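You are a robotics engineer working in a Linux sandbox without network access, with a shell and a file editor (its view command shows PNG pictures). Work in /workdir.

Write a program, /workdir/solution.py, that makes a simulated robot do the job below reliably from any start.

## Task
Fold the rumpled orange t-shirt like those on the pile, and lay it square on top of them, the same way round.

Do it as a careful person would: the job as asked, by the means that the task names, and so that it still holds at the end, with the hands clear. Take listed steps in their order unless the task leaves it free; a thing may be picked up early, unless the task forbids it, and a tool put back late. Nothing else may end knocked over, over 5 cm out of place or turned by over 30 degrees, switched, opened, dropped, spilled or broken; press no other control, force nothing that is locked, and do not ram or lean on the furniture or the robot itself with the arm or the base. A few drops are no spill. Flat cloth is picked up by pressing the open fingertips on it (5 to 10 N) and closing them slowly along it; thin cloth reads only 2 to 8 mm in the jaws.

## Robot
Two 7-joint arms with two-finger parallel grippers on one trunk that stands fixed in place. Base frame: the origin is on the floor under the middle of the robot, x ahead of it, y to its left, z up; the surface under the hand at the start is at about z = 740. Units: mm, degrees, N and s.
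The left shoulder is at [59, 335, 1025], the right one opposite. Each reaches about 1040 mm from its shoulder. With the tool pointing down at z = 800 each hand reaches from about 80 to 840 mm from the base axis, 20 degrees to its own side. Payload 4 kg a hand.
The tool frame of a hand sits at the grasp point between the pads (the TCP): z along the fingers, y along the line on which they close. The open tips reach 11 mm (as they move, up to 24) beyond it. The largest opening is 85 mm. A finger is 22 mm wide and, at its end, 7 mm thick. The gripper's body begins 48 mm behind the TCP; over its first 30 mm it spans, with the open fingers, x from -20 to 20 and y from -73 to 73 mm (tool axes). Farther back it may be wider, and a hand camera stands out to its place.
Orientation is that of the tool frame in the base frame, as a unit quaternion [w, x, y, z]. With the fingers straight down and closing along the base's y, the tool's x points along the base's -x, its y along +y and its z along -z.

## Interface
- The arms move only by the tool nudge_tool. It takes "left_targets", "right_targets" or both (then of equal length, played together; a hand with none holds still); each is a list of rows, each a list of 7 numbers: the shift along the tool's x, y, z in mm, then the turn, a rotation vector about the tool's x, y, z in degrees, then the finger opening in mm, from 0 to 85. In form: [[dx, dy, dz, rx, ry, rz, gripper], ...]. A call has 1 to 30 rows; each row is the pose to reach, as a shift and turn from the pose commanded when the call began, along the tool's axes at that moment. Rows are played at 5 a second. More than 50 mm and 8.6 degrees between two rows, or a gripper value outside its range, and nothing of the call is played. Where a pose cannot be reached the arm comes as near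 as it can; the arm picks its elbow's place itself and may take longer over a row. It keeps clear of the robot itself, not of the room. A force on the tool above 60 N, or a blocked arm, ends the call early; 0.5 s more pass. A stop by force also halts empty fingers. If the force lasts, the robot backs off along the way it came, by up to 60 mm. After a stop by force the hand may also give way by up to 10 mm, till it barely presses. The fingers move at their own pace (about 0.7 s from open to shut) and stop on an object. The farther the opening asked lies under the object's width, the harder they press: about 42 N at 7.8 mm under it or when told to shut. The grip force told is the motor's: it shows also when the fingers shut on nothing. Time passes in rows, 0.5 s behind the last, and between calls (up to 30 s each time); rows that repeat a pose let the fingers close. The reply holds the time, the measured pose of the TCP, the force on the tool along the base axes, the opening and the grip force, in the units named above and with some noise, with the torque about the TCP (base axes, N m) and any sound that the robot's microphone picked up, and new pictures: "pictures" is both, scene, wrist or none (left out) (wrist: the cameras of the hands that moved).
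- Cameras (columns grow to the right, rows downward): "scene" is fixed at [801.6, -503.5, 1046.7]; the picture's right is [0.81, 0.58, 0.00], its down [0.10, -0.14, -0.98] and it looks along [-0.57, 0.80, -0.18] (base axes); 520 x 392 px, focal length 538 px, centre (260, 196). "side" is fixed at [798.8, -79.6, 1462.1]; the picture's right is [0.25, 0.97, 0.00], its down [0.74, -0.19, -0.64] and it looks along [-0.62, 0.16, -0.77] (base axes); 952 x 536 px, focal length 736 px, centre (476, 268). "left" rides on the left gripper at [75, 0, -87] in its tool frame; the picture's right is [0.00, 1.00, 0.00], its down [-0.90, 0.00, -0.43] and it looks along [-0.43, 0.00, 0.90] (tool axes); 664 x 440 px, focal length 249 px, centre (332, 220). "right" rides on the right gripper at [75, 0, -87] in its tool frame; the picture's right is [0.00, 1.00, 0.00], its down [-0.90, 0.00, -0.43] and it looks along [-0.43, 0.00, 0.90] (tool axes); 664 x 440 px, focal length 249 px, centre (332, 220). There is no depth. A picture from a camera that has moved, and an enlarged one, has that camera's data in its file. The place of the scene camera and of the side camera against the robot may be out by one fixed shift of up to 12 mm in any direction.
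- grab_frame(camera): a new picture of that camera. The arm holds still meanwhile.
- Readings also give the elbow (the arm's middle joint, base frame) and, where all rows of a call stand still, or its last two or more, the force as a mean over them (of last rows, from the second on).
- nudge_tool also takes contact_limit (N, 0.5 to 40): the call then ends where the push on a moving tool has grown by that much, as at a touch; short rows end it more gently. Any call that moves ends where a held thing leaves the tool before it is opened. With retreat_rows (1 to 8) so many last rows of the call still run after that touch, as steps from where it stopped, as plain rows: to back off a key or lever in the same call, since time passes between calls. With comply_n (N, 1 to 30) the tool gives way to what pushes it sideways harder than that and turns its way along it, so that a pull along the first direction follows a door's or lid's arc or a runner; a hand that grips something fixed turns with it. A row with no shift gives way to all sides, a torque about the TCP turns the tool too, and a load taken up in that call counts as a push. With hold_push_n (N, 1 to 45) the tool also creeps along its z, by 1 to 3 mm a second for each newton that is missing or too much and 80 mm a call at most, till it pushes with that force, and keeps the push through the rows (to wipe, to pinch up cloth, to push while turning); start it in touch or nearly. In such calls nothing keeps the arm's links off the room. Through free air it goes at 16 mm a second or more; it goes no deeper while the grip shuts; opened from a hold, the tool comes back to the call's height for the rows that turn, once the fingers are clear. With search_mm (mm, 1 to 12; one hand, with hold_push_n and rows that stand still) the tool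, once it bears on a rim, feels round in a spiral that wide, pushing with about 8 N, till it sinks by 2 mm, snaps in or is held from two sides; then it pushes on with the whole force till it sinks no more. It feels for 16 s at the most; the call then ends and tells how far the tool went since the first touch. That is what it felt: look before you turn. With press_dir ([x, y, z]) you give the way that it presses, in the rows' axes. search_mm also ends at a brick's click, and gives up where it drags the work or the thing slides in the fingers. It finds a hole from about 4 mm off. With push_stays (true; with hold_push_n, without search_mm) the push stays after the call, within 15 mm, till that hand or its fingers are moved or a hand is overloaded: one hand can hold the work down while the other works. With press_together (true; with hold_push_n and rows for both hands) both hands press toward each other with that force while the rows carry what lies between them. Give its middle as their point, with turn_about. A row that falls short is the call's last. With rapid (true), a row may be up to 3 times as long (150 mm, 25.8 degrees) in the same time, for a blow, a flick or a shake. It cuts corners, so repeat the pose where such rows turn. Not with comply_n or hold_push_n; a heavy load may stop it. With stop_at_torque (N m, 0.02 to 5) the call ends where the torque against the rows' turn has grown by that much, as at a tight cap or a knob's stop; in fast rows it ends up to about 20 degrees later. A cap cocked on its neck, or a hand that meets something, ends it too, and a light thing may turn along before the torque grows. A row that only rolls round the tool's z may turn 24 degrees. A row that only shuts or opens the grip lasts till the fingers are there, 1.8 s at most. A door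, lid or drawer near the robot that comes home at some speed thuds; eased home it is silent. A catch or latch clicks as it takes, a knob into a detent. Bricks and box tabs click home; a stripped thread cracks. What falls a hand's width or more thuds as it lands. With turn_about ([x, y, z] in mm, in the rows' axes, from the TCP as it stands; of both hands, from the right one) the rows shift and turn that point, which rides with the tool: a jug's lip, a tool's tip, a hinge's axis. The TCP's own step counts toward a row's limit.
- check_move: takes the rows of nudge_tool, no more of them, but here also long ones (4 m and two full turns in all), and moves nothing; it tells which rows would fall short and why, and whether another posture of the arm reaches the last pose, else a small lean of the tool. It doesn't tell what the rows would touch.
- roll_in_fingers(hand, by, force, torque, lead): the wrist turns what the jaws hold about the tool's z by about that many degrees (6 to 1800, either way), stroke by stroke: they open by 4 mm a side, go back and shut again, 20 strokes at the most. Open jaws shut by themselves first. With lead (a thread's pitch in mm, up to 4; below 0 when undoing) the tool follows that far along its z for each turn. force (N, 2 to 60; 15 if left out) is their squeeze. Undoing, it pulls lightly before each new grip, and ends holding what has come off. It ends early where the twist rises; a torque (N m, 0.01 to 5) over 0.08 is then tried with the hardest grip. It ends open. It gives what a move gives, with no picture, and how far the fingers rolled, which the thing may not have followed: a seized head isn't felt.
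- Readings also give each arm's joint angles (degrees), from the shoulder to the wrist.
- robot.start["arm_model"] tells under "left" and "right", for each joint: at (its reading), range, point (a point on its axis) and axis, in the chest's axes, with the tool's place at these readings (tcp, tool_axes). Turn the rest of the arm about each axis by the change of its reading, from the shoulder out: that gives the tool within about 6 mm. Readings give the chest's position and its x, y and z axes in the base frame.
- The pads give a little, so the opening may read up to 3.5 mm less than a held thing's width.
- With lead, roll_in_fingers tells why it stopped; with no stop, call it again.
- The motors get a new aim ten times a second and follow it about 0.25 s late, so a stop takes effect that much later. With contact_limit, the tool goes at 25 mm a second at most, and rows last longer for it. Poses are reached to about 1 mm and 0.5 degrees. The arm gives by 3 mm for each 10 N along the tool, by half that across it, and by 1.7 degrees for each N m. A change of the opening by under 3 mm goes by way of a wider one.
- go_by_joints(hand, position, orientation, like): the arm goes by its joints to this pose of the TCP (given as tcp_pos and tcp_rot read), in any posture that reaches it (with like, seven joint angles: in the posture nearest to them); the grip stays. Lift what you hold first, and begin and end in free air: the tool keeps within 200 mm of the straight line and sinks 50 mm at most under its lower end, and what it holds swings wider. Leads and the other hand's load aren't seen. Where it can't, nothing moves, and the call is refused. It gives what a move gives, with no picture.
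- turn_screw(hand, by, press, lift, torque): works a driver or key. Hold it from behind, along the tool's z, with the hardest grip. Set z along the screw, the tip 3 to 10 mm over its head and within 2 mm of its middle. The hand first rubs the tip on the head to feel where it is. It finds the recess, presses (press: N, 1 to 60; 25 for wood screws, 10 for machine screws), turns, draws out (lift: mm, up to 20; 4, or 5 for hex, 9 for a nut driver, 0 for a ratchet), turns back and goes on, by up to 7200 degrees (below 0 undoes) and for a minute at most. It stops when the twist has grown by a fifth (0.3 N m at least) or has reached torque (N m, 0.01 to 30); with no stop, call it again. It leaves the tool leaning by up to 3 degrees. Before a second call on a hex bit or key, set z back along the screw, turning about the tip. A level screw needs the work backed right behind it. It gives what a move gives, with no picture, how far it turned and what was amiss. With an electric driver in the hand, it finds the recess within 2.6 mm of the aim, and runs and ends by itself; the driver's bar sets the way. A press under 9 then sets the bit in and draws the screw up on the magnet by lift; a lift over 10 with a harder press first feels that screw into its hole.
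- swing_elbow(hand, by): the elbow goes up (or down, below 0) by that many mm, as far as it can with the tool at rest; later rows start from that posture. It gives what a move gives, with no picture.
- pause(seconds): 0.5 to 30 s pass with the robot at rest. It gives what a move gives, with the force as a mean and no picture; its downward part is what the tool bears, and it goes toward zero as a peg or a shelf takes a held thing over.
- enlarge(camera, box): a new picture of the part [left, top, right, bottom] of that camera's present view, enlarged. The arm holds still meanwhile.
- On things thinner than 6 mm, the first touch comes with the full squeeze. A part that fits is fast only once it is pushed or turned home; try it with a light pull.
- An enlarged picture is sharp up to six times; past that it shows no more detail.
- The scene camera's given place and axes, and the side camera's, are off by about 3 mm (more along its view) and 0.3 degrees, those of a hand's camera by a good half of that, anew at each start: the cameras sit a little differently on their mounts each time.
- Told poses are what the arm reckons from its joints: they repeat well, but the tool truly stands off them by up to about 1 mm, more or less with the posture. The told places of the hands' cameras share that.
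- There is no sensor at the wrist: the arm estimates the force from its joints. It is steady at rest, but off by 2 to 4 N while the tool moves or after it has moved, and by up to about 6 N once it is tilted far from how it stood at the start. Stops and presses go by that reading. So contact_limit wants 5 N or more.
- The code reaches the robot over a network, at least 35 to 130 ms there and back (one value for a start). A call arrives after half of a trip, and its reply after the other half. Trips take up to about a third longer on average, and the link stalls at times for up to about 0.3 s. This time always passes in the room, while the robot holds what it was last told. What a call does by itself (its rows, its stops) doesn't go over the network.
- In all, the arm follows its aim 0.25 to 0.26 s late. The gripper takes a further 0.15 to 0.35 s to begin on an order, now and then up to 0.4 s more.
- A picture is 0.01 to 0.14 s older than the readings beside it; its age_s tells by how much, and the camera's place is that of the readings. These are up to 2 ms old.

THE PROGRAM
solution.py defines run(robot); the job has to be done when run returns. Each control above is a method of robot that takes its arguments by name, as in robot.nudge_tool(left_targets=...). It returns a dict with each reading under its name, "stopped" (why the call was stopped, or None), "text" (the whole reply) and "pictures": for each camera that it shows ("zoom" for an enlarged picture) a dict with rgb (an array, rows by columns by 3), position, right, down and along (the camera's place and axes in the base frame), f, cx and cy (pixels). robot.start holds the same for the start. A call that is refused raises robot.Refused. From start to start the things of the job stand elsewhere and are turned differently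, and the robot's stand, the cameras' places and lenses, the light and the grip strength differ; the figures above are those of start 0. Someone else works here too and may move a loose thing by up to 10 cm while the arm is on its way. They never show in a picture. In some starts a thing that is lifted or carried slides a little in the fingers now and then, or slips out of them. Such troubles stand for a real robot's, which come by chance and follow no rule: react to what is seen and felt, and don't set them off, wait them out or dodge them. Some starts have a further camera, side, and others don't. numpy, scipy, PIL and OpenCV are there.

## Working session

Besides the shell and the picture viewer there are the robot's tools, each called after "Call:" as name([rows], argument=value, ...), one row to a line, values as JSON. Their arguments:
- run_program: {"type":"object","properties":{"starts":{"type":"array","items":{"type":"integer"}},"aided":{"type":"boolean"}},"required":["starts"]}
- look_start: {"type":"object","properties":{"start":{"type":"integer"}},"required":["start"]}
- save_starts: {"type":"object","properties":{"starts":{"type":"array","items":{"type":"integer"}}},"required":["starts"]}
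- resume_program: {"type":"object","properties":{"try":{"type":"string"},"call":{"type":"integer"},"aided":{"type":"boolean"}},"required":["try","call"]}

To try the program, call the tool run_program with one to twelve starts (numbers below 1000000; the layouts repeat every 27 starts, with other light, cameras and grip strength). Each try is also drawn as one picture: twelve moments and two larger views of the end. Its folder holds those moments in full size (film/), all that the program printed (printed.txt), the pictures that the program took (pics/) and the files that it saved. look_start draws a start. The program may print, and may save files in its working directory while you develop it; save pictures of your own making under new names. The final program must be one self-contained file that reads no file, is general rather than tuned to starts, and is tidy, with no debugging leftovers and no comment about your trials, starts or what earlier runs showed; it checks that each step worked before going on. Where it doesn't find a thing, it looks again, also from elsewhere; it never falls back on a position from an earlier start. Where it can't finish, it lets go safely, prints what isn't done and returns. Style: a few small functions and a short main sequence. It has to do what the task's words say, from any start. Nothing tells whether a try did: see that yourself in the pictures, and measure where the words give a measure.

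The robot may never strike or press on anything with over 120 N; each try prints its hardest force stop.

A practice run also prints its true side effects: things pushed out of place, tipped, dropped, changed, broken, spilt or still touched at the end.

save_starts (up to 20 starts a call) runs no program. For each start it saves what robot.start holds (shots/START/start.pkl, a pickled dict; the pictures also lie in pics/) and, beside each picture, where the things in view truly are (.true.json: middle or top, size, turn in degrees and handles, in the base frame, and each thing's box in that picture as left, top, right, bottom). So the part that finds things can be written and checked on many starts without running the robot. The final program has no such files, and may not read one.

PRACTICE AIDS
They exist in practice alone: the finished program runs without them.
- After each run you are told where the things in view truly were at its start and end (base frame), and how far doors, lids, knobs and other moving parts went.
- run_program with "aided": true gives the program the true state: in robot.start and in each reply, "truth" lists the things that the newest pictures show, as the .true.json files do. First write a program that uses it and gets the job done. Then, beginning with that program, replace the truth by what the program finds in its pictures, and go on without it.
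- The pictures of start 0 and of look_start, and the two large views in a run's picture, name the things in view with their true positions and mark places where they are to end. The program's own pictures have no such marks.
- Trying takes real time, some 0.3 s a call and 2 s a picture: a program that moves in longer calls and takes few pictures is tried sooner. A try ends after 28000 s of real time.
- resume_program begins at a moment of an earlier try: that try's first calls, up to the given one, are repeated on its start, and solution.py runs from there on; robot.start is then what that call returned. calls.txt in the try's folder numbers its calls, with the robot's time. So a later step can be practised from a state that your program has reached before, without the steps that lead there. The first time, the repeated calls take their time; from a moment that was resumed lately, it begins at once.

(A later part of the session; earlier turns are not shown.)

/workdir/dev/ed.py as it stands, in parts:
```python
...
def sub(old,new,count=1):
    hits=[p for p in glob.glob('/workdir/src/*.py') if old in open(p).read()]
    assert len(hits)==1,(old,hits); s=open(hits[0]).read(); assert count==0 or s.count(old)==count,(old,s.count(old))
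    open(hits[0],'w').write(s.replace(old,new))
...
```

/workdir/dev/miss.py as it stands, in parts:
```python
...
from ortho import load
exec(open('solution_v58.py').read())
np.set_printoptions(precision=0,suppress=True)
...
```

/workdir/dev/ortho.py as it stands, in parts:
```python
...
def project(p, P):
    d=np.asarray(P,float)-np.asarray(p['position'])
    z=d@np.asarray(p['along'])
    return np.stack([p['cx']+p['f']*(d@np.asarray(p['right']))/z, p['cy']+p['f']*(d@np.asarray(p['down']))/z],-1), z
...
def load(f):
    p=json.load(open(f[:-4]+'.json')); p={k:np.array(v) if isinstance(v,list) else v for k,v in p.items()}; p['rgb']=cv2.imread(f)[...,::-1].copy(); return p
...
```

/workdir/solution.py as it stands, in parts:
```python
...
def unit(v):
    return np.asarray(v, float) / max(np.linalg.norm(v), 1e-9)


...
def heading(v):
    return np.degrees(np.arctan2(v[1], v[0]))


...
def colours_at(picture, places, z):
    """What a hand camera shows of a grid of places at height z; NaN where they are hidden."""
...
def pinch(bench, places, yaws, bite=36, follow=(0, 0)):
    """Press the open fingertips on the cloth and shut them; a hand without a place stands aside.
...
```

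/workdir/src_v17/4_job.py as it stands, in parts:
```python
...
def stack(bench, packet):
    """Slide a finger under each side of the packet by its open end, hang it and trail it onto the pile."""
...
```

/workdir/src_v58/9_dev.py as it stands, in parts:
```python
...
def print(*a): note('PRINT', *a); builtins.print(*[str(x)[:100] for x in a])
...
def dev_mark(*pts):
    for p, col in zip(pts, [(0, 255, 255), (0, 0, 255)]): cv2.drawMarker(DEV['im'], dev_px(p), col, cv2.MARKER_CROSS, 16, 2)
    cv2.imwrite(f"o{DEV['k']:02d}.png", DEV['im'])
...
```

View /workdir/v/b.png

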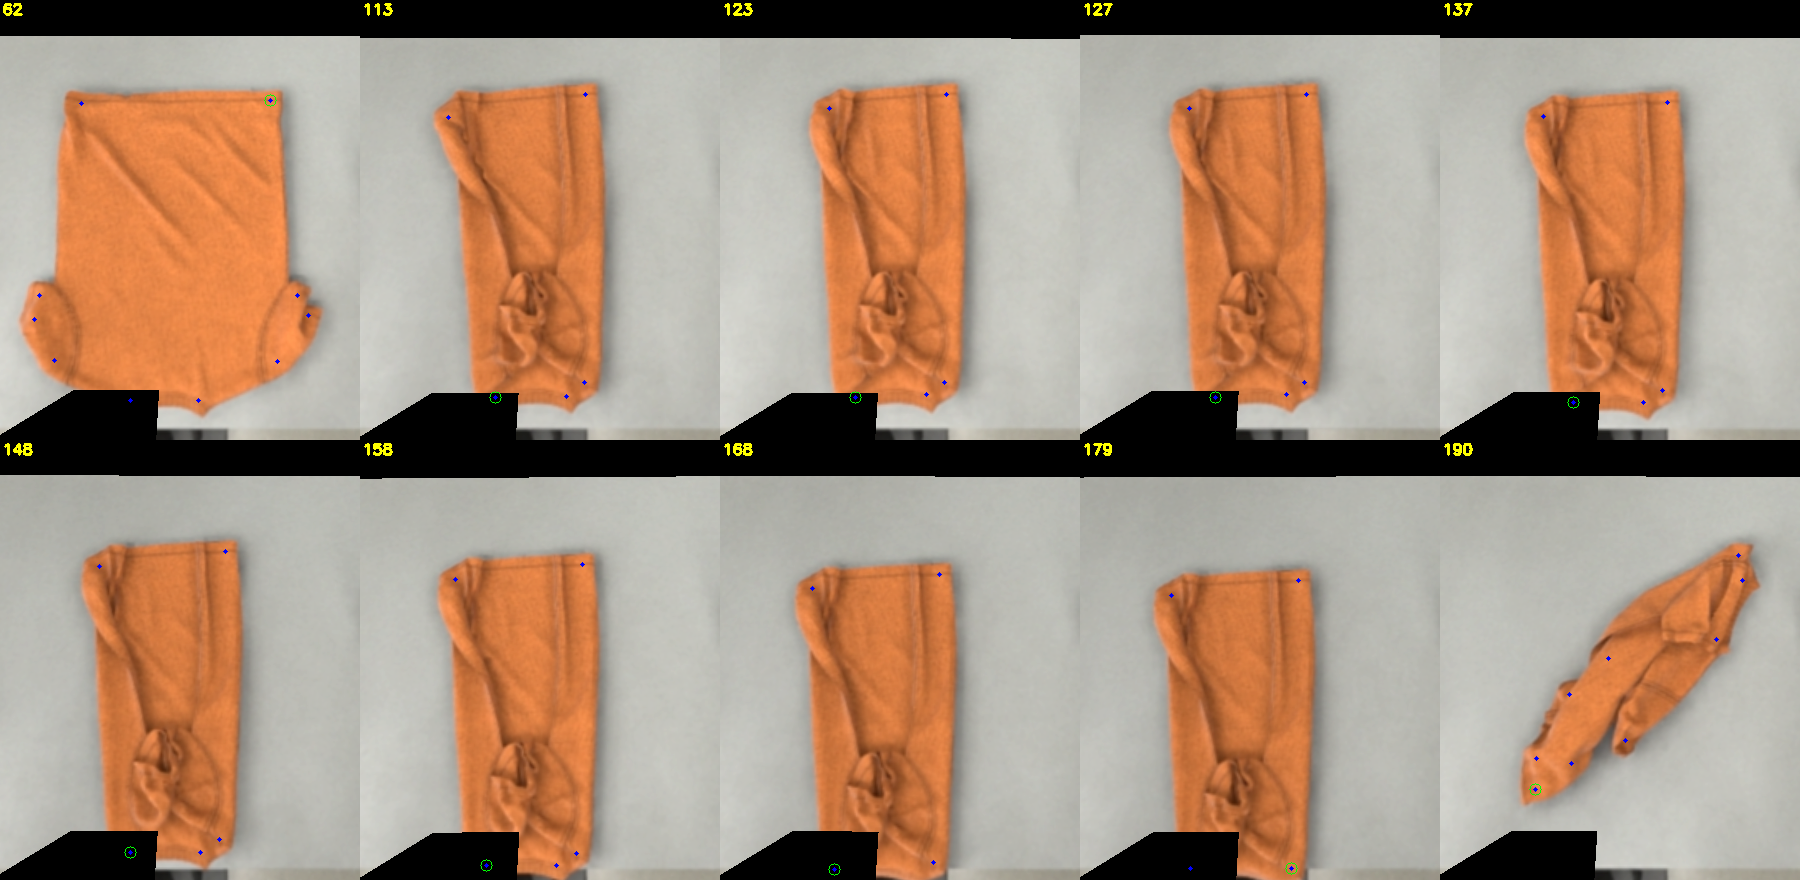

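```bash
cd /workdir && for f in runs/0[3-6]*/printed.txt; do n=$(grep -c "While spreading the shirt: the fingers shut on nothing" $f); [ $n -gt 0 ] && echo $f $n; done; echo; cat runs/05[0-9]*/printed.txt runs/06*/printed.txt | grep -E "^(Setback|Trying|While|Not done)" | cut -c1-90 | sed 's/row [0-9]*/row N/' | sort | uniq -c | sort -rn; ls -d runs/05* runs/06* | wc -l; cat final.sh; cat dev/ed.py; grep -n "def hang_by_a_tip" -A9 src/4_job.py
```

```text
runs/057_start132/printed.txt 1
runs/060_start5003/printed.txt 4

      7 Not done: the shirt does not lie neatly folded on the pile.
      5 While spreading the shirt: the fingers shut on nothing
      5 Trying again: a side did not stay folded
      5 Setback: the folded shirt is not like those on the pile
      3 Setback: the shirt does not lie square on the pile
      3 Setback: a move was refused: row N steps farther than a row can; nothing moved
      2 Trying again: a move was stopped: stopped in row N (left hand): the held thing left the to
      2 Setback: the sides are not folded straight
      1 While spreading the shirt: an arm fell short of its aim
      1 While spreading the shirt: a move was stopped: stopped in row N (right hand): the held thi
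      1 Setback: the shirt would not lie flat
      1 Setback: a move was stopped: stopped in row N (left hand): the held thing left the tool; t
88
cd /workdir; cat src/[1-4]_*.py | grep -v '#dev$' | sed -E 's/ or dev_reject\([01]\)//' > solution.py; python3 -c "import ast;ast.parse(open('solution.py').read())" && wc -l solution.py; grep -nE 'dev|DEV|note\(' solution.py; awk 'length>120{print FILENAME": "FNR" long"}' solution.py
import re,glob
def sub(old,new,count=1):
    hits=[p for p in glob.glob('/workdir/src/*.py') if old in open(p).read()]
    assert len(hits)==1,(old,hits); s=open(hits[0]).read(); assert count==0 or s.count(old)==count,(old,s.count(old))
    open(hits[0],'w').write(s.replace(old,new))
def put(name,text):
    """replace the def `name` (top level or method) by text"""
    for p in sorted(glob.glob('/workdir/src/[1-4]*.py')):
        s=open(p).read(); m=re.search(r'^( *)def %s\(.*\n(?:\1 +.*\n|\n(?=\n*\1 +\S))*'%name,s,re.M)
        if m: open(p,'w').write(s[:m.start()]+(text.lstrip('\n') if text else '')+(s[m.end():] if text else s[m.end():].lstrip('\n'))); return
    raise KeyError(name)
5:def hang_by_a_tip(bench, held):
6-    """Hang the shirt from the corner that sticks out farthest, and lay it out long."""
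7-    hand, middle, corners = nearer_hand(bench.middle), GRID[bench.shirt].mean(0), find_corners(bench.shirt)
8-    sticking_out = np.min([distance(corners, place) for place in held or [middle]], axis=0)
9-    place = corners[np.argmax(sticking_out * (distance(corners, SHOULDER[hand][:2]) < 880))]
10-    dev_mark(place)  #dev
11-    pinch(bench, {hand: place}, {hand: heading(place - middle) % 180 - 90})
12-    return trail(bench, hand, np.sign(place[1] - middle[1]))
13-
14-
```

```bash
cd /workdir && grep -lE "steps farther|would not lie flat|fell short|does not lie square" runs/05[0-9]*/printed.txt | while read f; do echo "== $f"; grep -E "^(Setback|Trying|While|Not done)" $f | cut -c1-150; done; diff <(grep -v '#dev$' runs/057_start132/solution.py | head -860) solution.py | head -80
```

```text
== runs/054_start120/printed.txt
Setback: the shirt does not lie square on the pile
While spreading the shirt: an arm fell short of its aim
Setback: the shirt would not lie flat
== runs/054_start122/printed.txt
Setback: the shirt does not lie square on the pile
== runs/054_start123/printed.txt
Setback: the shirt does not lie square on the pile
== runs/057_start126/printed.txt
Setback: a move was refused: row 1 steps farther than a row can; nothing moved
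Not done: the shirt does not lie neatly folded on the pile.
== runs/057_start131/printed.txt
Setback: a move was refused: row 1 steps farther than a row can; nothing moved
Not done: the shirt does not lie neatly folded on the pile.
== runs/057_start147/printed.txt
Setback: a move was refused: row 1 steps farther than a row can; nothing moved
Not done: the shirt does not lie neatly folded on the pile.
7c7
< from itertools import combinations
---
> from itertools import product
427c427
<         """Lower the open fingertips gently from a height till they bear; returns how high they then are."""
---
>         """Lower the open fingertips gently till they bear, and ease them off again; returns the height felt."""
431c431,433
<         return self.arms.pose(hand)[2] + 5
---
>         level = self.arms.pose(hand)[2] + 5
>         self.arms.move({hand: [dict(z=level + 40)]}, contact_limit=30)
>         return level
691c693
<     """Fold the left (1) or right (-1) side onto the back by its "hem" or its "sleeve", if that sticks out."""
---
>     """Fold the left (1) or right (-1) side onto the back by its "hem", "flank" or "sleeve", if that sticks out."""
693c695
<     inward = -direction(outward.angle + side * (5 if part == "hem" else -5))
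---
>     inward = -direction(outward.angle + side * (-5 if part == "sleeve" else 5))
699c701,702
<         return farthest(rim[abs(rim[:, 0] - farthest(rim, (1, 1))[0] + 30) < 4], (0, 1))
---
>         above_hem = farthest(rim, (1, 1))[0] - rim[:, 0]
>         return farthest(rim[(above_hem > 26) & (above_hem < (34 if part == "hem" else 200))], (0, 1))
731c734
<     smooth(bench, fit_packet(bench.shirt, bench.printed), TABLE, gap=14)
---
>     smooth(bench, fit_packet(bench.shirt, bench.printed), TABLE, gap=15)
760c763
<     if not packet.is_like(pile, slack) or dev_reject(0):
---
>     if not packet.is_like(pile, slack):
793c796
<         return [(ahead, side * (edge - 55), up) for side in (1, -1) for ahead in stations for up in (48, 0, 0, 48)]
---
>         return [[(ahead, side * (edge - 55), up) for up in (55, 0, 0, 55)] for side in (1, -1) for ahead in stations]
795,797c798,800
<     brush = [(end - back, 0, up) for back, up in ((102, 60), (92, gap), (15, gap), (0, 60))]
<     way = pats(30 - end, -35, 10)[3:] + brush + pats(end - 70, end - 32)
<     bench.arms.move({hand: [dict(xy=packet.at(ahead, left), z=level + up) for ahead, left, up in way]}, step=49)
---
>     brush = [(end - back, 0, up) for back, up in ((102, 55), (92, gap), (15, gap), (0, 55))]
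>     for stroke in pats(30 - end, -35, 10)[1:] + [brush] + pats(end - 70, end - 32):
>         bench.arms.move({hand: [dict(xy=packet.at(ahead, left), z=level + up) for ahead, left, up in stroke]})
805c808
<             or distance(pile.local(stacked.emblem), packet.local(packet.emblem)) > 22 or dev_reject(1)):
---
>             or distance(pile.local(stacked.emblem), packet.local(packet.emblem)) > 22):
824,826c827,829
<     for side in (-1, 1, -1, 1):
<         for part in ("hem", "sleeve"):
<             insist(fold_flap, bench, frame, side, part)
---
>     for lower_part, side in product(("hem", "flank"), (-1, 1)):     # the second round tucks in what sprang back
>         insist(fold_flap, bench, frame, side, lower_part)
>         insist(fold_flap, bench, frame, side, "sleeve")
856,860d858
< 
< 
< import time, pickle, builtins, re
< DEV = dict(t0=time.time(), k=0, im=None, truth=None, time=0, calls=0)
< np.set_printoptions(precision=1, suppress=True, linewidth=200, legacy='1.25')
```

```bash
cd /workdir && python3 - <<'E'
import sys; sys.path.insert(0,'dev')
from ed import *
sub('''    dev_mark(place)  #dev
    pinch(bench, {hand: place}, {hand: heading(place - middle) % 180 - 90})''','''    place += 15 * min(bench.misses, 3) * unit(middle - place)       # a wider bite needs more cloth under it
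    dev_mark(place)  #dev
    pinch(bench, {hand: place}, {hand: heading(place - middle) % 180 - 90})''')
E
sh final.sh; diff solution.py solution_v58.py
cat > dev/seq.py <<'E'
# every pair of top views of a run
import sys,glob; sys.path.insert(0,'dev')
from ortho import load
exec(open('solution_v58.py').read())
R=sys.argv[1]; lo,hi=int(sys.argv[2]),int(sys.argv[3])
fs=[f for f in sorted(glob.glob(R+'/pics/*_right.png'),key=lambda f:int(f.split('/')[-1].split('_')[0])) if lo<=int(f.split('/')[-1].split('_')[0])<=hi]
ims=[]
for f in fs:
    p=load(f); o=np.array([600,p['position'][1]+160])
    G=np.stack(np.mgrid[380:-380:-3,380:-380:-3],-1)+o
    im=np.ascontiguousarray(np.nan_to_num(colours_at(p,G,746)).clip(0,255).astype('u1')[...,::-1]); im=cv2.convertScaleAbs(im,alpha=1.3)
    cv2.putText(im,f.split('/')[-1][:3],(2,14),0,.5,(0,255,255),2); ims.append(im)
while len(ims)%7: ims.append(ims[0]*0)
cv2.imwrite('v/b.png',np.vstack([np.hstack(ims[i:i+7]) for i in range(0,len(ims),7)])); print(len(fs))
E
python3 dev/seq.py runs/054_start120 165 520
```

```text
859 solution.py
602d601
<     place += 15 * min(bench.misses, 3) * unit(middle - place)       # a wider bite needs more cloth under it
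23
```

View /workdir/v/b.png

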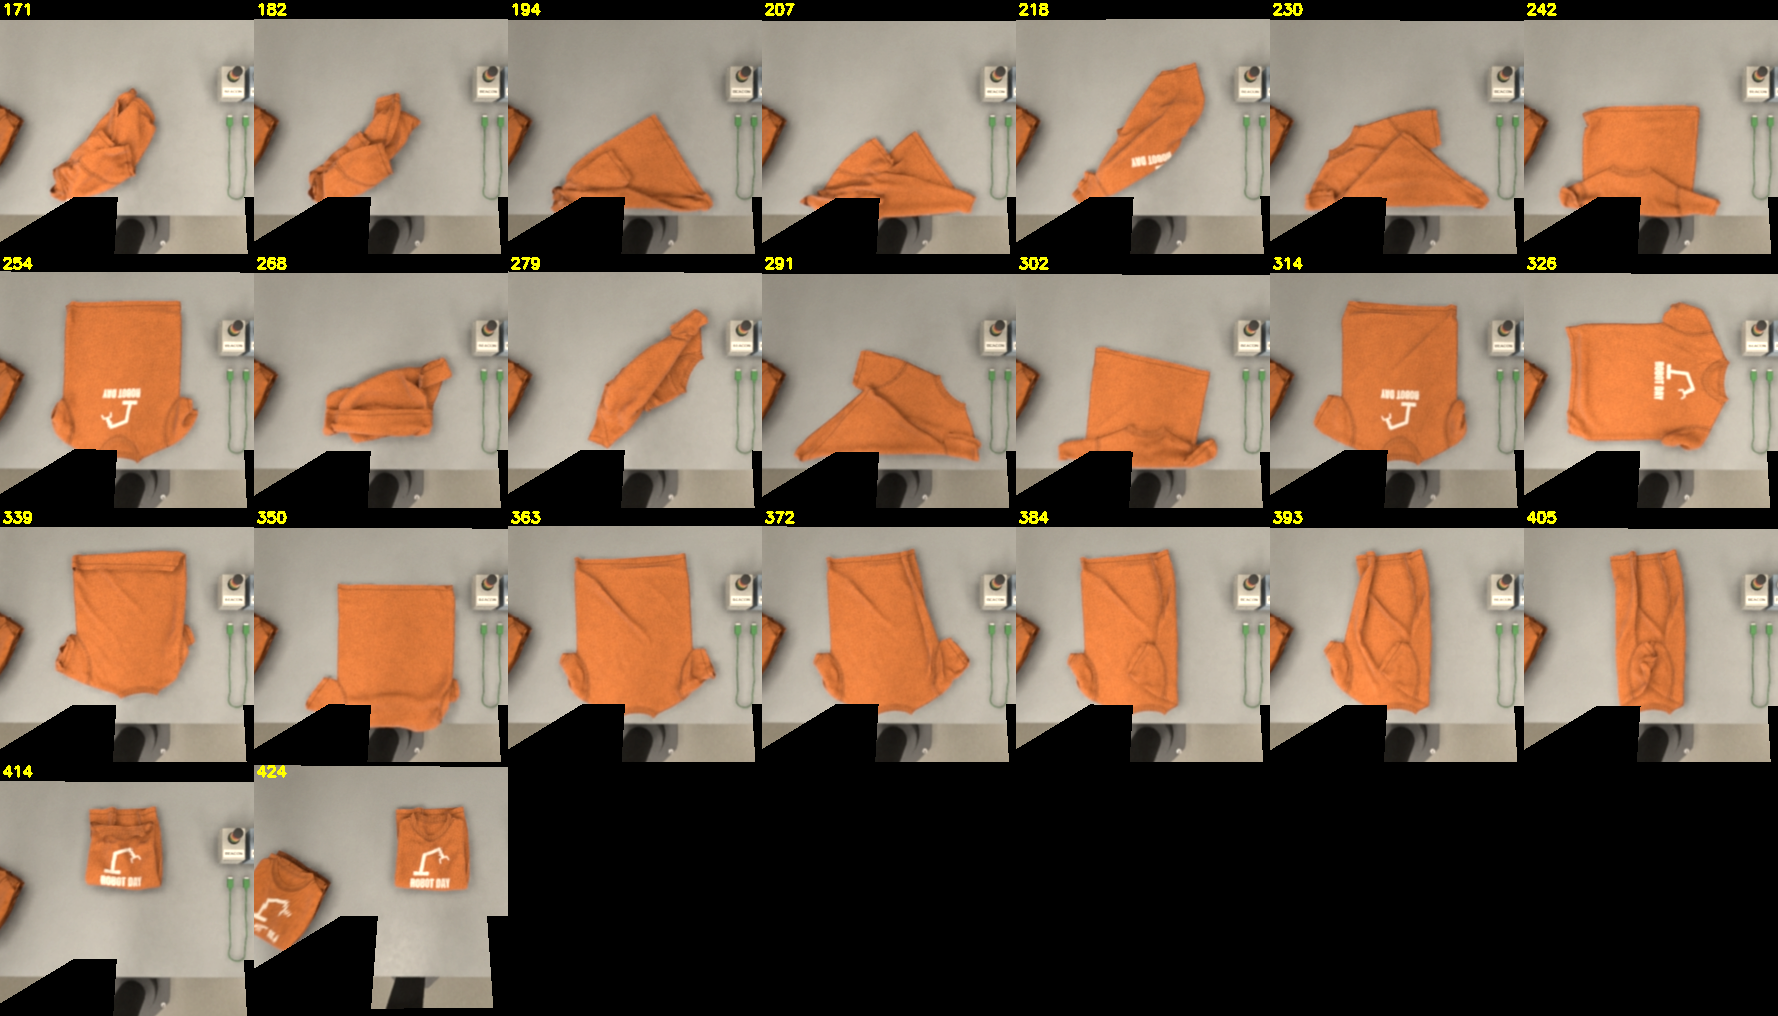

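Call:
resume_program(try="060_start5003", call=99)

```text
start 5003: the program ran to its end; ended at 782 s after 237 calls; force stops 0; side effects: none; picture: runs/061_start5003/film.png
truly, at the start (base frame, mm): orange t-shirt middle [551.0, -149.0, 764.0], its own corners (two of the hem, then the upper outer ends) [[490.0, -181.0, 741.0], [513.0, -170.0, 742.0], [597.0, -182.0, 741.0], [445.0, -70.0, 741.0]], the middle of its top edge [579.0, -87.0, 742.0], 21% lying open; green plug middle [571.0, -591.0, 746.0], turned -90.0 degrees; folded orange t-shirt middle [529.0, 209.0, 771.0], turned -64.0 degrees; folded orange t-shirt middle [536.0, 217.0, 750.0], turned -67.0 degrees
truly, at the end (base frame, mm): orange t-shirt middle [511.0, 210.0, 794.0], its own corners (two of the hem, then the upper outer ends) [[622.0, 290.0, 789.0], [649.0, 200.0, 797.0], [497.0, 193.0, 795.0], [493.0, 180.0, 786.0]], the middle of its top edge [586.0, 263.0, 798.0], 29% lying open; folded orange t-shirt middle [529.0, 209.0, 771.0], turned -64.0 degrees; folded orange t-shirt middle [536.0, 217.0, 750.0], turned -67.0 degrees
truly, parts that move: brown mailer right inner wall turns from 90 (shut) to 0 (open) degrees: 0 at the start, 0 to 0 on the way, 0 at the end; brown mailer right wall top turns from 90 (shut) to 0 (open) degrees: 0 at the start, 0 to 0 on the way, 0 at the end; brown mailer right outer wall turns from 90 (shut) to 0 (open) degrees: -0 at the start, -0 to -0 on the way, -0 at the end; brown mailer right back ear turns from 90 (shut) to 0 (open) degrees: 0 at the start, 0 to 0 on the way, 0 at the end; brown mailer right lid wing turns from 90 (shut) to 0 (open) degrees: 0 at the start, 0 to 0 on the way, 0 at the end; brown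 mailer right front ear turns from 90 (shut) to 0 (open) degrees: -0 at the start, -0 to -0 on the way, -0 at the end; brown mailer back wall turns from 90 (shut) to 0 (open) degrees: -0 at the start, -0 to -0 on the way, -0 at the end; brown mailer lid turns from 90 (shut) to 0 (open) degrees: -0 at the start, -0 to -0 on the way, -0 at the end
While spreading the shirt: the fingers shut on nothing
```

Call:
run_program(starts=[2700,5401,8102,10806,13507,16214,18918,21619,24321,27023,29725,32426])

```text
start 2700: the program ran to its end; ended at 912 s after 411 calls; force stops 0; side effects: none; picture: runs/062_start2700/film.png
truly, at the start (base frame, mm): orange t-shirt middle [485.0, -40.0, 764.0], its own corners (two of the hem, then the upper outer ends) [[416.0, -38.0, 741.0], [442.0, -39.0, 742.0], [509.0, -91.0, 741.0], [432.0, 81.0, 741.0]], the middle of its top edge [540.0, 0.0, 742.0], 21% lying open; folded orange t-shirt middle [468.0, 375.0, 771.0], turned -104.0 degrees; folded orange t-shirt middle [478.0, 373.0, 750.0], turned -106.0 degrees; green plug middle [521.0, -441.0, 746.0], turned -90.0 degrees
truly, at the end (base frame, mm): orange t-shirt middle [503.0, -124.0, 750.0], its own corners (two of the hem, then the upper outer ends) [[746.0, -111.0, 752.0], [730.0, -117.0, 764.0], [408.0, -152.0, 765.0], [444.0, -217.0, 766.0]], the middle of its top edge [290.0, -123.0, 742.0], 41% lying open; green plug middle [521.0, -441.0, 746.0], turned -90.0 degrees
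truly, parts that move: brown mailer right inner wall turns from 90 (shut) to 0 (open) degrees: 0 at the start, 0 to 0 on the way, 0 at the end; brown mailer right wall top turns from 90 (shut) to 0 (open) degrees: 0 at the start, 0 to 0 on the way, 0 at the end; brown mailer right outer wall turns from 90 (shut) to 0 (open) degrees: -0 at the start, -0 to -0 on the way, -0 at the end; brown mailer right back ear turns from 90 (shut) to 0 (open) degrees: 0 at the start, 0 to 0 on the way, 0 at the end; brown mailer right lid wing turns from 90 (shut) to 0 (open) degrees: 0 at the start, 0 to 0 on the way, 0 at the end; brown mailer right front ear turns from 90 (shut) to 0 (open) degrees: -0 at the start, -0 to -0 on the way, -0 at the end
Setback: the folded shirt is not like those on the pile
While spreading the shirt: an arm fell short of its aim
Setback: the folded shirt is not like those on the pile
Trying again: an arm fell short of its aim
Setback: an arm fell short of its aim
While putting the shirt down: an arm fell short of its aim
While putting the shirt down: an arm fell short of its aim
While putting the shirt down: an arm fell short of its aim
Setback: an arm fell short of its aim
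While putting the shirt down: a move was stopped: stopped in row 1 (left hand): the arm was blocked (hand on the other arm); the commanded pose is now the measured one
Not done: the shirt does not lie neatly folded on the pile.

start 5401: the program ran to its end; ended at 325 s after 138 calls; force stops 0; side effects: none; picture: runs/062_start5401/film.png
truly, at the start (base frame, mm): orange t-shirt middle [441.0, 24.0, 764.0], its own corners (two of the hem, then the upper outer ends) [[372.0, 33.0, 741.0], [398.0, 28.0, 742.0], [460.0, -30.0, 741.0], [400.0, 150.0, 741.0]], the middle of its top edge [499.0, 58.0, 742.0], 21% lying open; folded orange t-shirt middle [424.0, 302.0, 771.0], turned -105.0 degrees; folded orange t-shirt middle [434.0, 301.0, 750.0], turned -108.0 degrees; green plug middle [471.0, -441.0, 746.0], turned -90.0 degrees
truly, at the end (base frame, mm): orange t-shirt middle [416.0, 306.0, 793.0], its own corners (two of the hem, then the upper outer ends) [[544.0, 299.0, 788.0], [530.0, 214.0, 793.0], [380.0, 301.0, 786.0], [382.0, 318.0, 787.0]], the middle of its top edge [512.0, 272.0, 787.0], 28% lying open; folded orange t-shirt middle [424.0, 302.0, 771.0], turned -105.0 degrees; folded orange t-shirt middle [434.0, 301.0, 750.0], turned -108.0 degrees
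truly, parts that move: brown mailer right inner wall turns from 90 (shut) to 0 (open) degrees: 0 at the start, 0 to 0 on the way, 0 at the end; brown mailer right wall top turns from 90 (shut) to 0 (open) degrees: 0 at the start, 0 to 0 on the way, 0 at the end; brown mailer right outer wall turns from 90 (shut) to 0 (open) degrees: -0 at the start, -0 to -0 on the way, -0 at the end; brown mailer right back ear turns from 90 (shut) to 0 (open) degrees: 0 at the start, 0 to 0 on the way, 0 at the end; brown mailer right front ear turns from 90 (shut) to 0 (open) degrees: -0 at the start, -0 to -0 on the way, -0 at the end; brown mailer right lid wing turns from 90 (shut) to 0 (open) degrees: 0 at the start, 0 to 0 on the way, 0 at the end

start 8102: the program ran to its end; ended at 348 s after 149 calls; force stops 0; side effects: none; picture: runs/062_start8102/film.png
truly, at the start (base frame, mm): orange t-shirt middle [551.0, 86.0, 764.0], its own corners (two of the hem, then the upper outer ends) [[487.0, 58.0, 741.0], [511.0, 68.0, 742.0], [594.0, 49.0, 741.0], [451.0, 173.0, 741.0]], the middle of its top edge [583.0, 145.0, 742.0], 21% lying open; folded orange t-shirt middle [504.0, 452.0, 771.0], turned -112.0 degrees; folded orange t-shirt middle [514.0, 455.0, 750.0], turned -114.0 degrees; green plug middle [571.0, -341.0, 746.0], turned -90.0 degrees
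truly, at the end (base frame, mm): orange t-shirt middle [499.0, 458.0, 792.0], its own corners (two of the hem, then the upper outer ends) [[624.0, 440.0, 793.0], [587.0, 373.0, 792.0], [471.0, 482.0, 797.0], [492.0, 515.0, 793.0]], the middle of its top edge [600.0, 427.0, 787.0], 30% lying open; folded orange t-shirt middle [504.0, 452.0, 771.0], turned -112.0 degrees; folded orange t-shirt middle [514.0, 455.0, 750.0], turned -114.0 degrees
truly, parts that move: brown mailer right inner wall turns from 90 (shut) to 0 (open) degrees: 0 at the start, 0 to 0 on the way, 0 at the end; brown mailer right wall top turns from 90 (shut) to 0 (open) degrees: 0 at the start, 0 to 0 on the way, 0 at the end; brown mailer right outer wall turns from 90 (shut) to 0 (open) degrees: -0 at the start, -0 to -0 on the way, -0 at the end; brown mailer right back ear turns from 90 (shut) to 0 (open) degrees: 0 at the start, 0 to 0 on the way, 0 at the end; brown mailer right front ear turns from 90 (shut) to 0 (open) degrees: -0 at the start, -0 to -0 on the way, -0 at the end; brown mailer right lid wing turns from 90 (shut) to 0 (open) degrees: 0 at the start, 0 to 0 on the way, 0 at the end; brown mailer lid turns from 90 (shut) to 0 (open) degrees: -0 at the start, -0 to -0 on the way, -0 at the end; brown mailer back wall turns from 90 (shut) to 0 (open) degrees: -0 at the start, -0 to -0 on the way, -0 at the end

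start 10806: the program ran to its end; ended at 330 s after 138 calls; force stops 0; side effects: none; picture: runs/062_start10806/film.png
truly, at the start (base frame, mm): orange t-shirt middle [603.0, -45.0, 764.0], its own corners (two of the hem, then the upper outer ends) [[534.0, -43.0, 741.0], [560.0, -44.0, 742.0], [627.0, -97.0, 741.0], [551.0, 76.0, 741.0]], the middle of its top edge [658.0, -6.0, 742.0], 21% lying open; folded orange t-shirt middle [666.0, 405.0, 771.0], turned -96.0 degrees; folded orange t-shirt middle [675.0, 402.0, 750.0], turned -99.0 degrees; green plug middle [621.0, -441.0, 746.0], turned -90.0 degrees; sensor carton middle [640.0, 628.0, 750.0], turned -76.0 degrees; brown mailer right inner wall middle [500.0, 651.0, 741.0], turned to 0.0 degrees (shut 90.0, open 0.0)
truly, at the end (base frame, mm): orange t-shirt middle [658.0, 408.0, 793.0], its own corners (two of the hem, then the upper outer ends) [[772.0, 411.0, 793.0], [759.0, 336.0, 792.0], [643.0, 427.0, 791.0], [636.0, 389.0, 786.0]], the middle of its top edge [769.0, 407.0, 799.0], 28% lying open; folded orange t-shirt middle [666.0, 405.0, 771.0], turned -96.0 degrees
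truly, parts that move: brown mailer right inner wall turns from 90 (shut) to 0 (open) degrees: 0 at the start, 0 to 0 on the way, 0 at the end; brown mailer right wall top turns from 90 (shut) to 0 (open) degrees: 0 at the start, 0 to 0 on the way, 0 at the end; brown mailer right lid wing turns from 90 (shut) to 0 (open) degrees: 0 at the start, 0 to 0 on the way, 0 at the end; brown mailer right back ear turns from 90 (shut) to 0 (open) degrees: 0 at the start, 0 to 0 on the way, 0 at the end; brown mailer right outer wall turns from 90 (shut) to 0 (open) degrees: -0 at the start, -0 to -0 on the way, -0 at the end; brown mailer right front ear turns from 90 (shut) to 0 (open) degrees: -0 at the start, -0 to -0 on the way, -0 at the end; brown mailer lid turns from 90 (shut) to 0 (open) degrees: -0 at the start, -0 to -0 on the way, -0 at the end; brown mailer back wall turns from 90 (shut) to 0 (open) degrees: -0 at the start, -0 to -0 on the way, -0 at the end

start 13507: the program ran to its end; ended at 319 s after 138 calls; force stops 0; side effects: none; picture: runs/062_start13507/film.png
truly, at the start (base frame, mm): orange t-shirt middle [559.0, 86.0, 764.0], its own corners (two of the hem, then the upper outer ends) [[491.0, 72.0, 741.0], [517.0, 76.0, 742.0], [594.0, 42.0, 741.0], [479.0, 192.0, 741.0]], the middle of its top edge [603.0, 137.0, 742.0], 21% lying open; folded orange t-shirt middle [462.0, 475.0, 771.0], turned -90.0 degrees; folded orange t-shirt middle [471.0, 479.0, 750.0], turned -92.0 degrees; green plug middle [571.0, -391.0, 746.0], turned -90.0 degrees; sensor carton middle [590.0, 678.0, 750.0], turned -76.0 degrees
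truly, at the end (base frame, mm): orange t-shirt middle [444.0, 483.0, 794.0], its own corners (two of the hem, then the upper outer ends) [[570.0, 498.0, 783.0], [565.0, 447.0, 799.0], [392.0, 499.0, 793.0], [413.0, 494.0, 794.0]], the middle of its top edge [548.0, 473.0, 798.0], 27% lying open; folded orange t-shirt middle [462.0, 475.0, 771.0], turned -90.0 degrees; folded orange t-shirt middle [471.0, 479.0, 750.0], turned -92.0 degrees
truly, parts that move: brown mailer right inner wall turns from 90 (shut) to 0 (open) degrees: 0 at the start, 0 to 0 on the way, 0 at the end; brown mailer right wall top turns from 90 (shut) to 0 (open) degrees: 0 at the start, 0 to 0 on the way, 0 at the end; brown mailer right outer wall turns from 90 (shut) to 0 (open) degrees: -0 at the start, -0 to -0 on the way, -0 at the end; brown mailer right back ear turns from 90 (shut) to 0 (open) degrees: 0 at the start, 0 to 0 on the way, 0 at the end; brown mailer right front ear turns from 90 (shut) to 0 (open) degrees: -0 at the start, -0 to -0 on the way, -0 at the end; brown mailer right lid wing turns from 90 (shut) to 0 (open) degrees: 0 at the start, 0 to 0 on the way, 0 at the end; brown mailer back wall turns from 90 (shut) to 0 (open) degrees: -0 at the start, -0 to -0 on the way, -0 at the end; brown mailer front wall turns from 90 (shut) to 0 (open) degrees: 0 at the start, 0 to 0 on the way, 0 at the end

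start 16214: the program ran to its end; ended at 317 s after 140 calls; force stops 0; side effects: none; picture: runs/062_start16214/film.png
truly, at the start (base frame, mm): orange t-shirt middle [549.0, -193.0, 764.0], its own corners (two of the hem, then the upper outer ends) [[480.0, -191.0, 741.0], [506.0, -193.0, 742.0], [573.0, -244.0, 741.0], [496.0, -72.0, 741.0]], the middle of its top edge [604.0, -153.0, 742.0], 21% lying open; folded orange t-shirt middle [506.0, 69.0, 771.0], turned -95.0 degrees; folded orange t-shirt middle [515.0, 68.0, 750.0], turned -97.0 degrees; green plug middle [571.0, -691.0, 746.0], turned -90.0 degrees
truly, at the end (base frame, mm): orange t-shirt middle [496.0, 76.0, 793.0], its own corners (two of the hem, then the upper outer ends) [[624.0, 86.0, 799.0], [604.0, 9.0, 792.0], [494.0, 121.0, 804.0], [462.0, 53.0, 786.0]], the middle of its top edge [604.0, 68.0, 788.0], 28% lying open; folded orange t-shirt middle [506.0, 69.0, 771.0], turned -95.0 degrees; folded orange t-shirt middle [515.0, 68.0, 750.0], turned -97.0 degrees
truly, parts that move: brown mailer right inner wall turns from 90 (shut) to 0 (open) degrees: 0 at the start, 0 to 0 on the way, 0 at the end; brown mailer right wall top turns from 90 (shut) to 0 (open) degrees: 0 at the start, 0 to 0 on the way, 0 at the end; brown mailer right outer wall turns from 90 (shut) to 0 (open) degrees: -0 at the start, -0 to -0 on the way, -0 at the end; brown mailer right back ear turns from 90 (shut) to 0 (open) degrees: 0 at the start, 0 to 0 on the way, 0 at the end; brown mailer right front ear turns from 90 (shut) to 0 (open) degrees: -0 at the start, -0 to -0 on the way, -0 at the end; brown mailer right lid wing turns from 90 (shut) to 0 (open) degrees: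 0 at the start, 0 to 0 on the way, 0 at the end; brown mailer back wall turns from 90 (shut) to 0 (open) degrees: -0 at the start, -0 to -0 on the way, -0 at the end; brown mailer lid turns from 90 (shut) to 0 (open) degrees: -0 at the start, -0 to -0 on the way, -0 at the end

start 18918: the program ran to its end; ended at 335 s after 149 calls; force stops 0; side effects: none; picture: runs/062_start18918/film.png
truly, at the start (base frame, mm): orange t-shirt middle [431.0, 76.0, 764.0], its own corners (two of the hem, then the upper outer ends) [[361.0, 73.0, 741.0], [387.0, 74.0, 742.0], [458.0, 27.0, 741.0], [369.0, 193.0, 741.0]], the middle of its top edge [482.0, 120.0, 742.0], 21% lying open; folded orange t-shirt middle [441.0, 501.0, 771.0], turned -92.0 degrees; folded orange t-shirt middle [450.0, 503.0, 750.0], turned -94.0 degrees; green plug middle [521.0, -341.0, 746.0], turned -90.0 degrees
truly, at the end (base frame, mm): orange t-shirt middle [429.0, 507.0, 793.0], its own corners (two of the hem, then the upper outer ends) [[559.0, 529.0, 800.0], [557.0, 451.0, 801.0], [395.0, 511.0, 786.0], [378.0, 560.0, 798.0]], the middle of its top edge [534.0, 509.0, 789.0], 28% lying open; folded orange t-shirt middle [441.0, 501.0, 771.0], turned -92.0 degrees; folded orange t-shirt middle [450.0, 503.0, 750.0], turned -94.0 degrees
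truly, parts that move: brown mailer right inner wall turns from 90 (shut) to 0 (open) degrees: 0 at the start, 0 to 0 on the way, 0 at the end; brown mailer right wall top turns from 90 (shut) to 0 (open) degrees: 0 at the start, 0 to 0 on the way, 0 at the end; brown mailer right outer wall turns from 90 (shut) to 0 (open) degrees: -0 at the start, -0 to -0 on the way, -0 at the end; brown mailer right back ear turns from 90 (shut) to 0 (open) degrees: 0 at the start, 0 to 0 on the way, 0 at the end; brown mailer right front ear turns from 90 (shut) to 0 (open) degrees: -0 at the start, -0 to -0 on the way, -0 at the end; brown mailer right lid wing turns from 90 (shut) to 0 (open) degrees: 0 at the start, 0 to 0 on the way, 0 at the end; brown mailer front wall turns from 90 (shut) to 0 (open) degrees: 0 at the start, 0 to 0 on the way, 0 at the end; brown mailer back wall turns from 90 (shut) to 0 (open) degrees: -0 at the start, -0 to -0 on the way, -0 at the end

start 21619: the program ran to its end; ended at 325 s after 138 calls; force stops 0; side effects: none; picture: runs/062_start21619/film.png
truly, at the start (base frame, mm): orange t-shirt middle [594.0, -81.0, 764.0], its own corners (two of the hem, then the upper outer ends) [[526.0, -68.0, 741.0], [551.0, -74.0, 742.0], [609.0, -136.0, 741.0], [561.0, 47.0, 741.0]], the middle of its top edge [654.0, -51.0, 742.0], 21% lying open; folded orange t-shirt middle [531.0, 227.0, 771.0], turned -79.0 degrees; folded orange t-shirt middle [542.0, 239.0, 750.0], turned -82.0 degrees; green plug middle [621.0, -541.0, 746.0], turned -90.0 degrees
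truly, at the end (base frame, mm): orange t-shirt middle [521.0, 228.0, 793.0], its own corners (two of the hem, then the upper outer ends) [[645.0, 267.0, 790.0], [643.0, 206.0, 791.0], [517.0, 257.0, 805.0], [495.0, 230.0, 788.0]], the middle of its top edge [625.0, 244.0, 787.0], 28% lying open; folded orange t-shirt middle [531.0, 227.0, 771.0], turned -79.0 degrees; folded orange t-shirt middle [542.0, 239.0, 750.0], turned -82.0 degrees
truly, parts that move: brown mailer right inner wall turns from 90 (shut) to 0 (open) degrees: 0 at the start, 0 to 0 on the way, 0 at the end; brown mailer right wall top turns from 90 (shut) to 0 (open) degrees: 0 at the start, 0 to 0 on the way, 0 at the end; brown mailer right outer wall turns from 90 (shut) to 0 (open) degrees: -0 at the start, -0 to -0 on the way, -0 at the end; brown mailer right back ear turns from 90 (shut) to 0 (open) degrees: 0 at the start, 0 to 0 on the way, 0 at the end; brown mailer right front ear turns from 90 (shut) to 0 (open) degrees: -0 at the start, -0 to -0 on the way, -0 at the end; brown mailer right lid wing turns from 90 (shut) to 0 (open) degrees: 0 at the start, 0 to 0 on the way, 0 at the end; brown mailer back wall turns from 90 (shut) to 0 (open) degrees: -0 at the start, -0 to -0 on the way, -0 at the end; brown mailer front wall turns from 90 (shut) to 0 (open) degrees: 0 at the start, 0 to 0 on the way, 0 at the end

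start 24321: the program ran to its end; ended at 323 s after 138 calls; force stops 0; side effects: none; picture: runs/062_start24321/film.png
truly, at the start (base frame, mm): orange t-shirt middle [514.0, 12.0, 764.0], its own corners (two of the hem, then the upper outer ends) [[446.0, 0.0, 741.0], [472.0, 3.0, 742.0], [548.0, -34.0, 741.0], [437.0, 120.0, 741.0]], the middle of its top edge [560.0, 62.0, 742.0], 21% lying open; folded orange t-shirt middle [537.0, 391.0, 771.0], turned -104.0 degrees; folded orange t-shirt middle [546.0, 389.0, 750.0], turned -107.0 degrees; green plug middle [521.0, -391.0, 746.0], turned -90.0 degrees
truly, at the end (base frame, mm): orange t-shirt middle [528.0, 399.0, 793.0], its own corners (two of the hem, then the upper outer ends) [[663.0, 393.0, 796.0], [634.0, 314.0, 795.0], [485.0, 387.0, 786.0], [505.0, 435.0, 787.0]], the middle of its top edge [626.0, 374.0, 789.0], 29% lying open; folded orange t-shirt middle [537.0, 391.0, 771.0], turned -104.0 degrees; folded orange t-shirt middle [546.0, 389.0, 750.0], turned -107.0 degrees
truly, parts that move: brown mailer right inner wall turns from 90 (shut) to 0 (open) degrees: 0 at the start, 0 to 0 on the way, 0 at the end; brown mailer right wall top turns from 90 (shut) to 0 (open) degrees: 0 at the start, 0 to 0 on the way, 0 at the end; brown mailer right back ear turns from 90 (shut) to 0 (open) degrees: 0 at the start, 0 to 0 on the way, 0 at the end; brown mailer right lid wing turns from 90 (shut) to 0 (open) degrees: 0 at the start, 0 to 0 on the way, 0 at the end; brown mailer right outer wall turns from 90 (shut) to 0 (open) degrees: -0 at the start, -0 to -0 on the way, -0 at the end; brown mailer right front ear turns from 90 (shut) to 0 (open) degrees: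 -0 at the start, -0 to -0 on the way, -0 at the end; brown mailer lid turns from 90 (shut) to 0 (open) degrees: -0 at the start, -0 to -0 on the way, -0 at the end; brown mailer tuck flap turns from 90 (shut) to 0 (open) degrees: -0 at the start, -0 to -0 on the way, -0 at the end

start 27023: the program ran to its end; ended at 327 s after 148 calls; force stops 0; side effects: none; picture: runs/062_start27023/film.png
truly, at the start (base frame, mm): orange t-shirt middle [568.0, 94.0, 764.0], its own corners (two of the hem, then the upper outer ends) [[503.0, 70.0, 741.0], [527.0, 78.0, 742.0], [609.0, 56.0, 741.0], [472.0, 186.0, 741.0]], the middle of its top edge [603.0, 152.0, 742.0], 21% lying open; folded orange t-shirt middle [582.0, 455.0, 771.0], turned -74.0 degrees; folded orange t-shirt middle [592.0, 468.0, 750.0], turned -77.0 degrees; green plug middle [571.0, -391.0, 746.0], turned -90.0 degrees
truly, at the end (base frame, mm): orange t-shirt middle [575.0, 458.0, 792.0], its own corners (two of the hem, then the upper outer ends) [[685.0, 515.0, 793.0], [713.0, 420.0, 794.0], [555.0, 473.0, 795.0], [542.0, 460.0, 786.0]], the middle of its top edge [677.0, 488.0, 788.0], 29% lying open
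truly, parts that move: brown mailer right inner wall turns from 90 (shut) to 0 (open) degrees: 0 at the start, 0 to 0 on the way, 0 at the end; brown mailer right wall top turns from 90 (shut) to 0 (open) degrees: 0 at the start, 0 to 0 on the way, 0 at the end; brown mailer right back ear turns from 90 (shut) to 0 (open) degrees: 0 at the start, 0 to 0 on the way, 0 at the end; brown mailer right lid wing turns from 90 (shut) to 0 (open) degrees: 0 at the start, 0 to 0 on the way, 0 at the end; brown mailer right outer wall turns from 90 (shut) to 0 (open) degrees: -0 at the start, -0 to -0 on the way, -0 at the end; brown mailer right front ear turns from 90 (shut) to 0 (open) degrees: -0 at the start, -0 to -0 on the way, -0 at the end; brown mailer lid turns from 90 (shut) to 0 (open) degrees: -0 at the start, -0 to -0 on the way, -0 at the end; brown mailer tuck flap turns from 90 (shut) to 0 (open) degrees: -0 at the start, -0 to -0 on the way, -0 at the end
Trying again: a move was stopped: stopped in row 4 (left hand): the held thing left the tool; the commanded pose is now the measured one

start 29725: the program ran to its end; ended at 817 s after 356 calls; force stops 0; side effects: none; picture: runs/062_start29725/film.png
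truly, at the start (base frame, mm): orange t-shirt middle [611.0, -21.0, 764.0], its own corners (two of the hem, then the upper outer ends) [[542.0, -20.0, 741.0], [568.0, -21.0, 742.0], [636.0, -72.0, 741.0], [556.0, 99.0, 741.0]], the middle of its top edge [665.0, 20.0, 742.0], 21% lying open; folded orange t-shirt middle [570.0, 443.0, 771.0], turned -90.0 degrees; folded orange t-shirt middle [579.0, 447.0, 750.0], turned -92.0 degrees; green plug middle [621.0, -441.0, 746.0], turned -90.0 degrees
truly, at the end (base frame, mm): orange t-shirt middle [551.0, 448.0, 794.0], its own corners (two of the hem, then the upper outer ends) [[670.0, 468.0, 803.0], [669.0, 424.0, 790.0], [516.0, 398.0, 799.0], [510.0, 467.0, 792.0]], the middle of its top edge [651.0, 447.0, 790.0], 26% lying open; folded orange t-shirt middle [570.0, 443.0, 771.0], turned -90.0 degrees; folded orange t-shirt middle [579.0, 447.0, 750.0], turned -92.0 degrees
truly, parts that move: brown mailer right inner wall turns from 90 (shut) to 0 (open) degrees: 0 at the start, 0 to 0 on the way, 0 at the end; brown mailer right wall top turns from 90 (shut) to 0 (open) degrees: 0 at the start, 0 to 0 on the way, 0 at the end; brown mailer right outer wall turns from 90 (shut) to 0 (open) degrees: -0 at the start, -0 to -0 on the way, -0 at the end; brown mailer right back ear turns from 90 (shut) to 0 (open) degrees: 0 at the start, 0 to 0 on the way, 0 at the end; brown mailer right lid wing turns from 90 (shut) to 0 (open) degrees: 0 at the start, 0 to 0 on the way, 0 at the end; brown mailer right front ear turns from 90 (shut) to 0 (open) degrees: -0 at the start, -0 to -0 on the way, -0 at the end; brown mailer back wall turns from 90 (shut) to 0 (open) degrees: -0 at the start, -0 to -0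 on the way, -0 at the end; brown mailer lid turns from 90 (shut) to 0 (open) degrees: -0 at the start, -0 to -0 on the way, -0 at the end
Setback: the shirt does not lie square on the pile

start 32426: the program ran to its end; ended at 765 s after 338 calls; force stops 0; side effects: none; picture: runs/062_start32426/film.png
truly, at the start (base frame, mm): orange t-shirt middle [567.0, 103.0, 764.0], its own corners (two of the hem, then the upper outer ends) [[498.0, 95.0, 741.0], [524.0, 97.0, 742.0], [598.0, 55.0, 741.0], [497.0, 215.0, 741.0]], the middle of its top edge [615.0, 150.0, 742.0], 21% lying open; folded orange t-shirt middle [597.0, 487.0, 771.0], turned -82.0 degrees; folded orange t-shirt middle [608.0, 499.0, 750.0], turned -84.0 degrees; green plug middle [571.0, -291.0, 746.0], turned -90.0 degrees
truly, at the end (base frame, mm): orange t-shirt middle [584.0, 492.0, 793.0], its own corners (two of the hem, then the upper outer ends) [[719.0, 533.0, 787.0], [716.0, 456.0, 793.0], [560.0, 495.0, 786.0], [546.0, 528.0, 790.0]], the middle of its top edge [681.0, 505.0, 787.0], 27% lying open; folded orange t-shirt middle [597.0, 487.0, 771.0], turned -82.0 degrees
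truly, parts that move: brown mailer right inner wall turns from 90 (shut) to 0 (open) degrees: 0 at the start, 0 to 0 on the way, 0 at the end; brown mailer right wall top turns from 90 (shut) to 0 (open) degrees: 0 at the start, 0 to 0 on the way, 0 at the end; brown mailer right back ear turns from 90 (shut) to 0 (open) degrees: 0 at the start, 0 to 0 on the way, 0 at the end; brown mailer right lid wing turns from 90 (shut) to 0 (open) degrees: 0 at the start, 0 to 0 on the way, 0 at the end; brown mailer right outer wall turns from 90 (shut) to 0 (open) degrees: -0 at the start, -0 to -0 on the way, -0 at the end
Trying again: a side did not stay folded
Setback: the folded shirt is not like those on the pile
While spreading the shirt: the fingers shut on nothing
```

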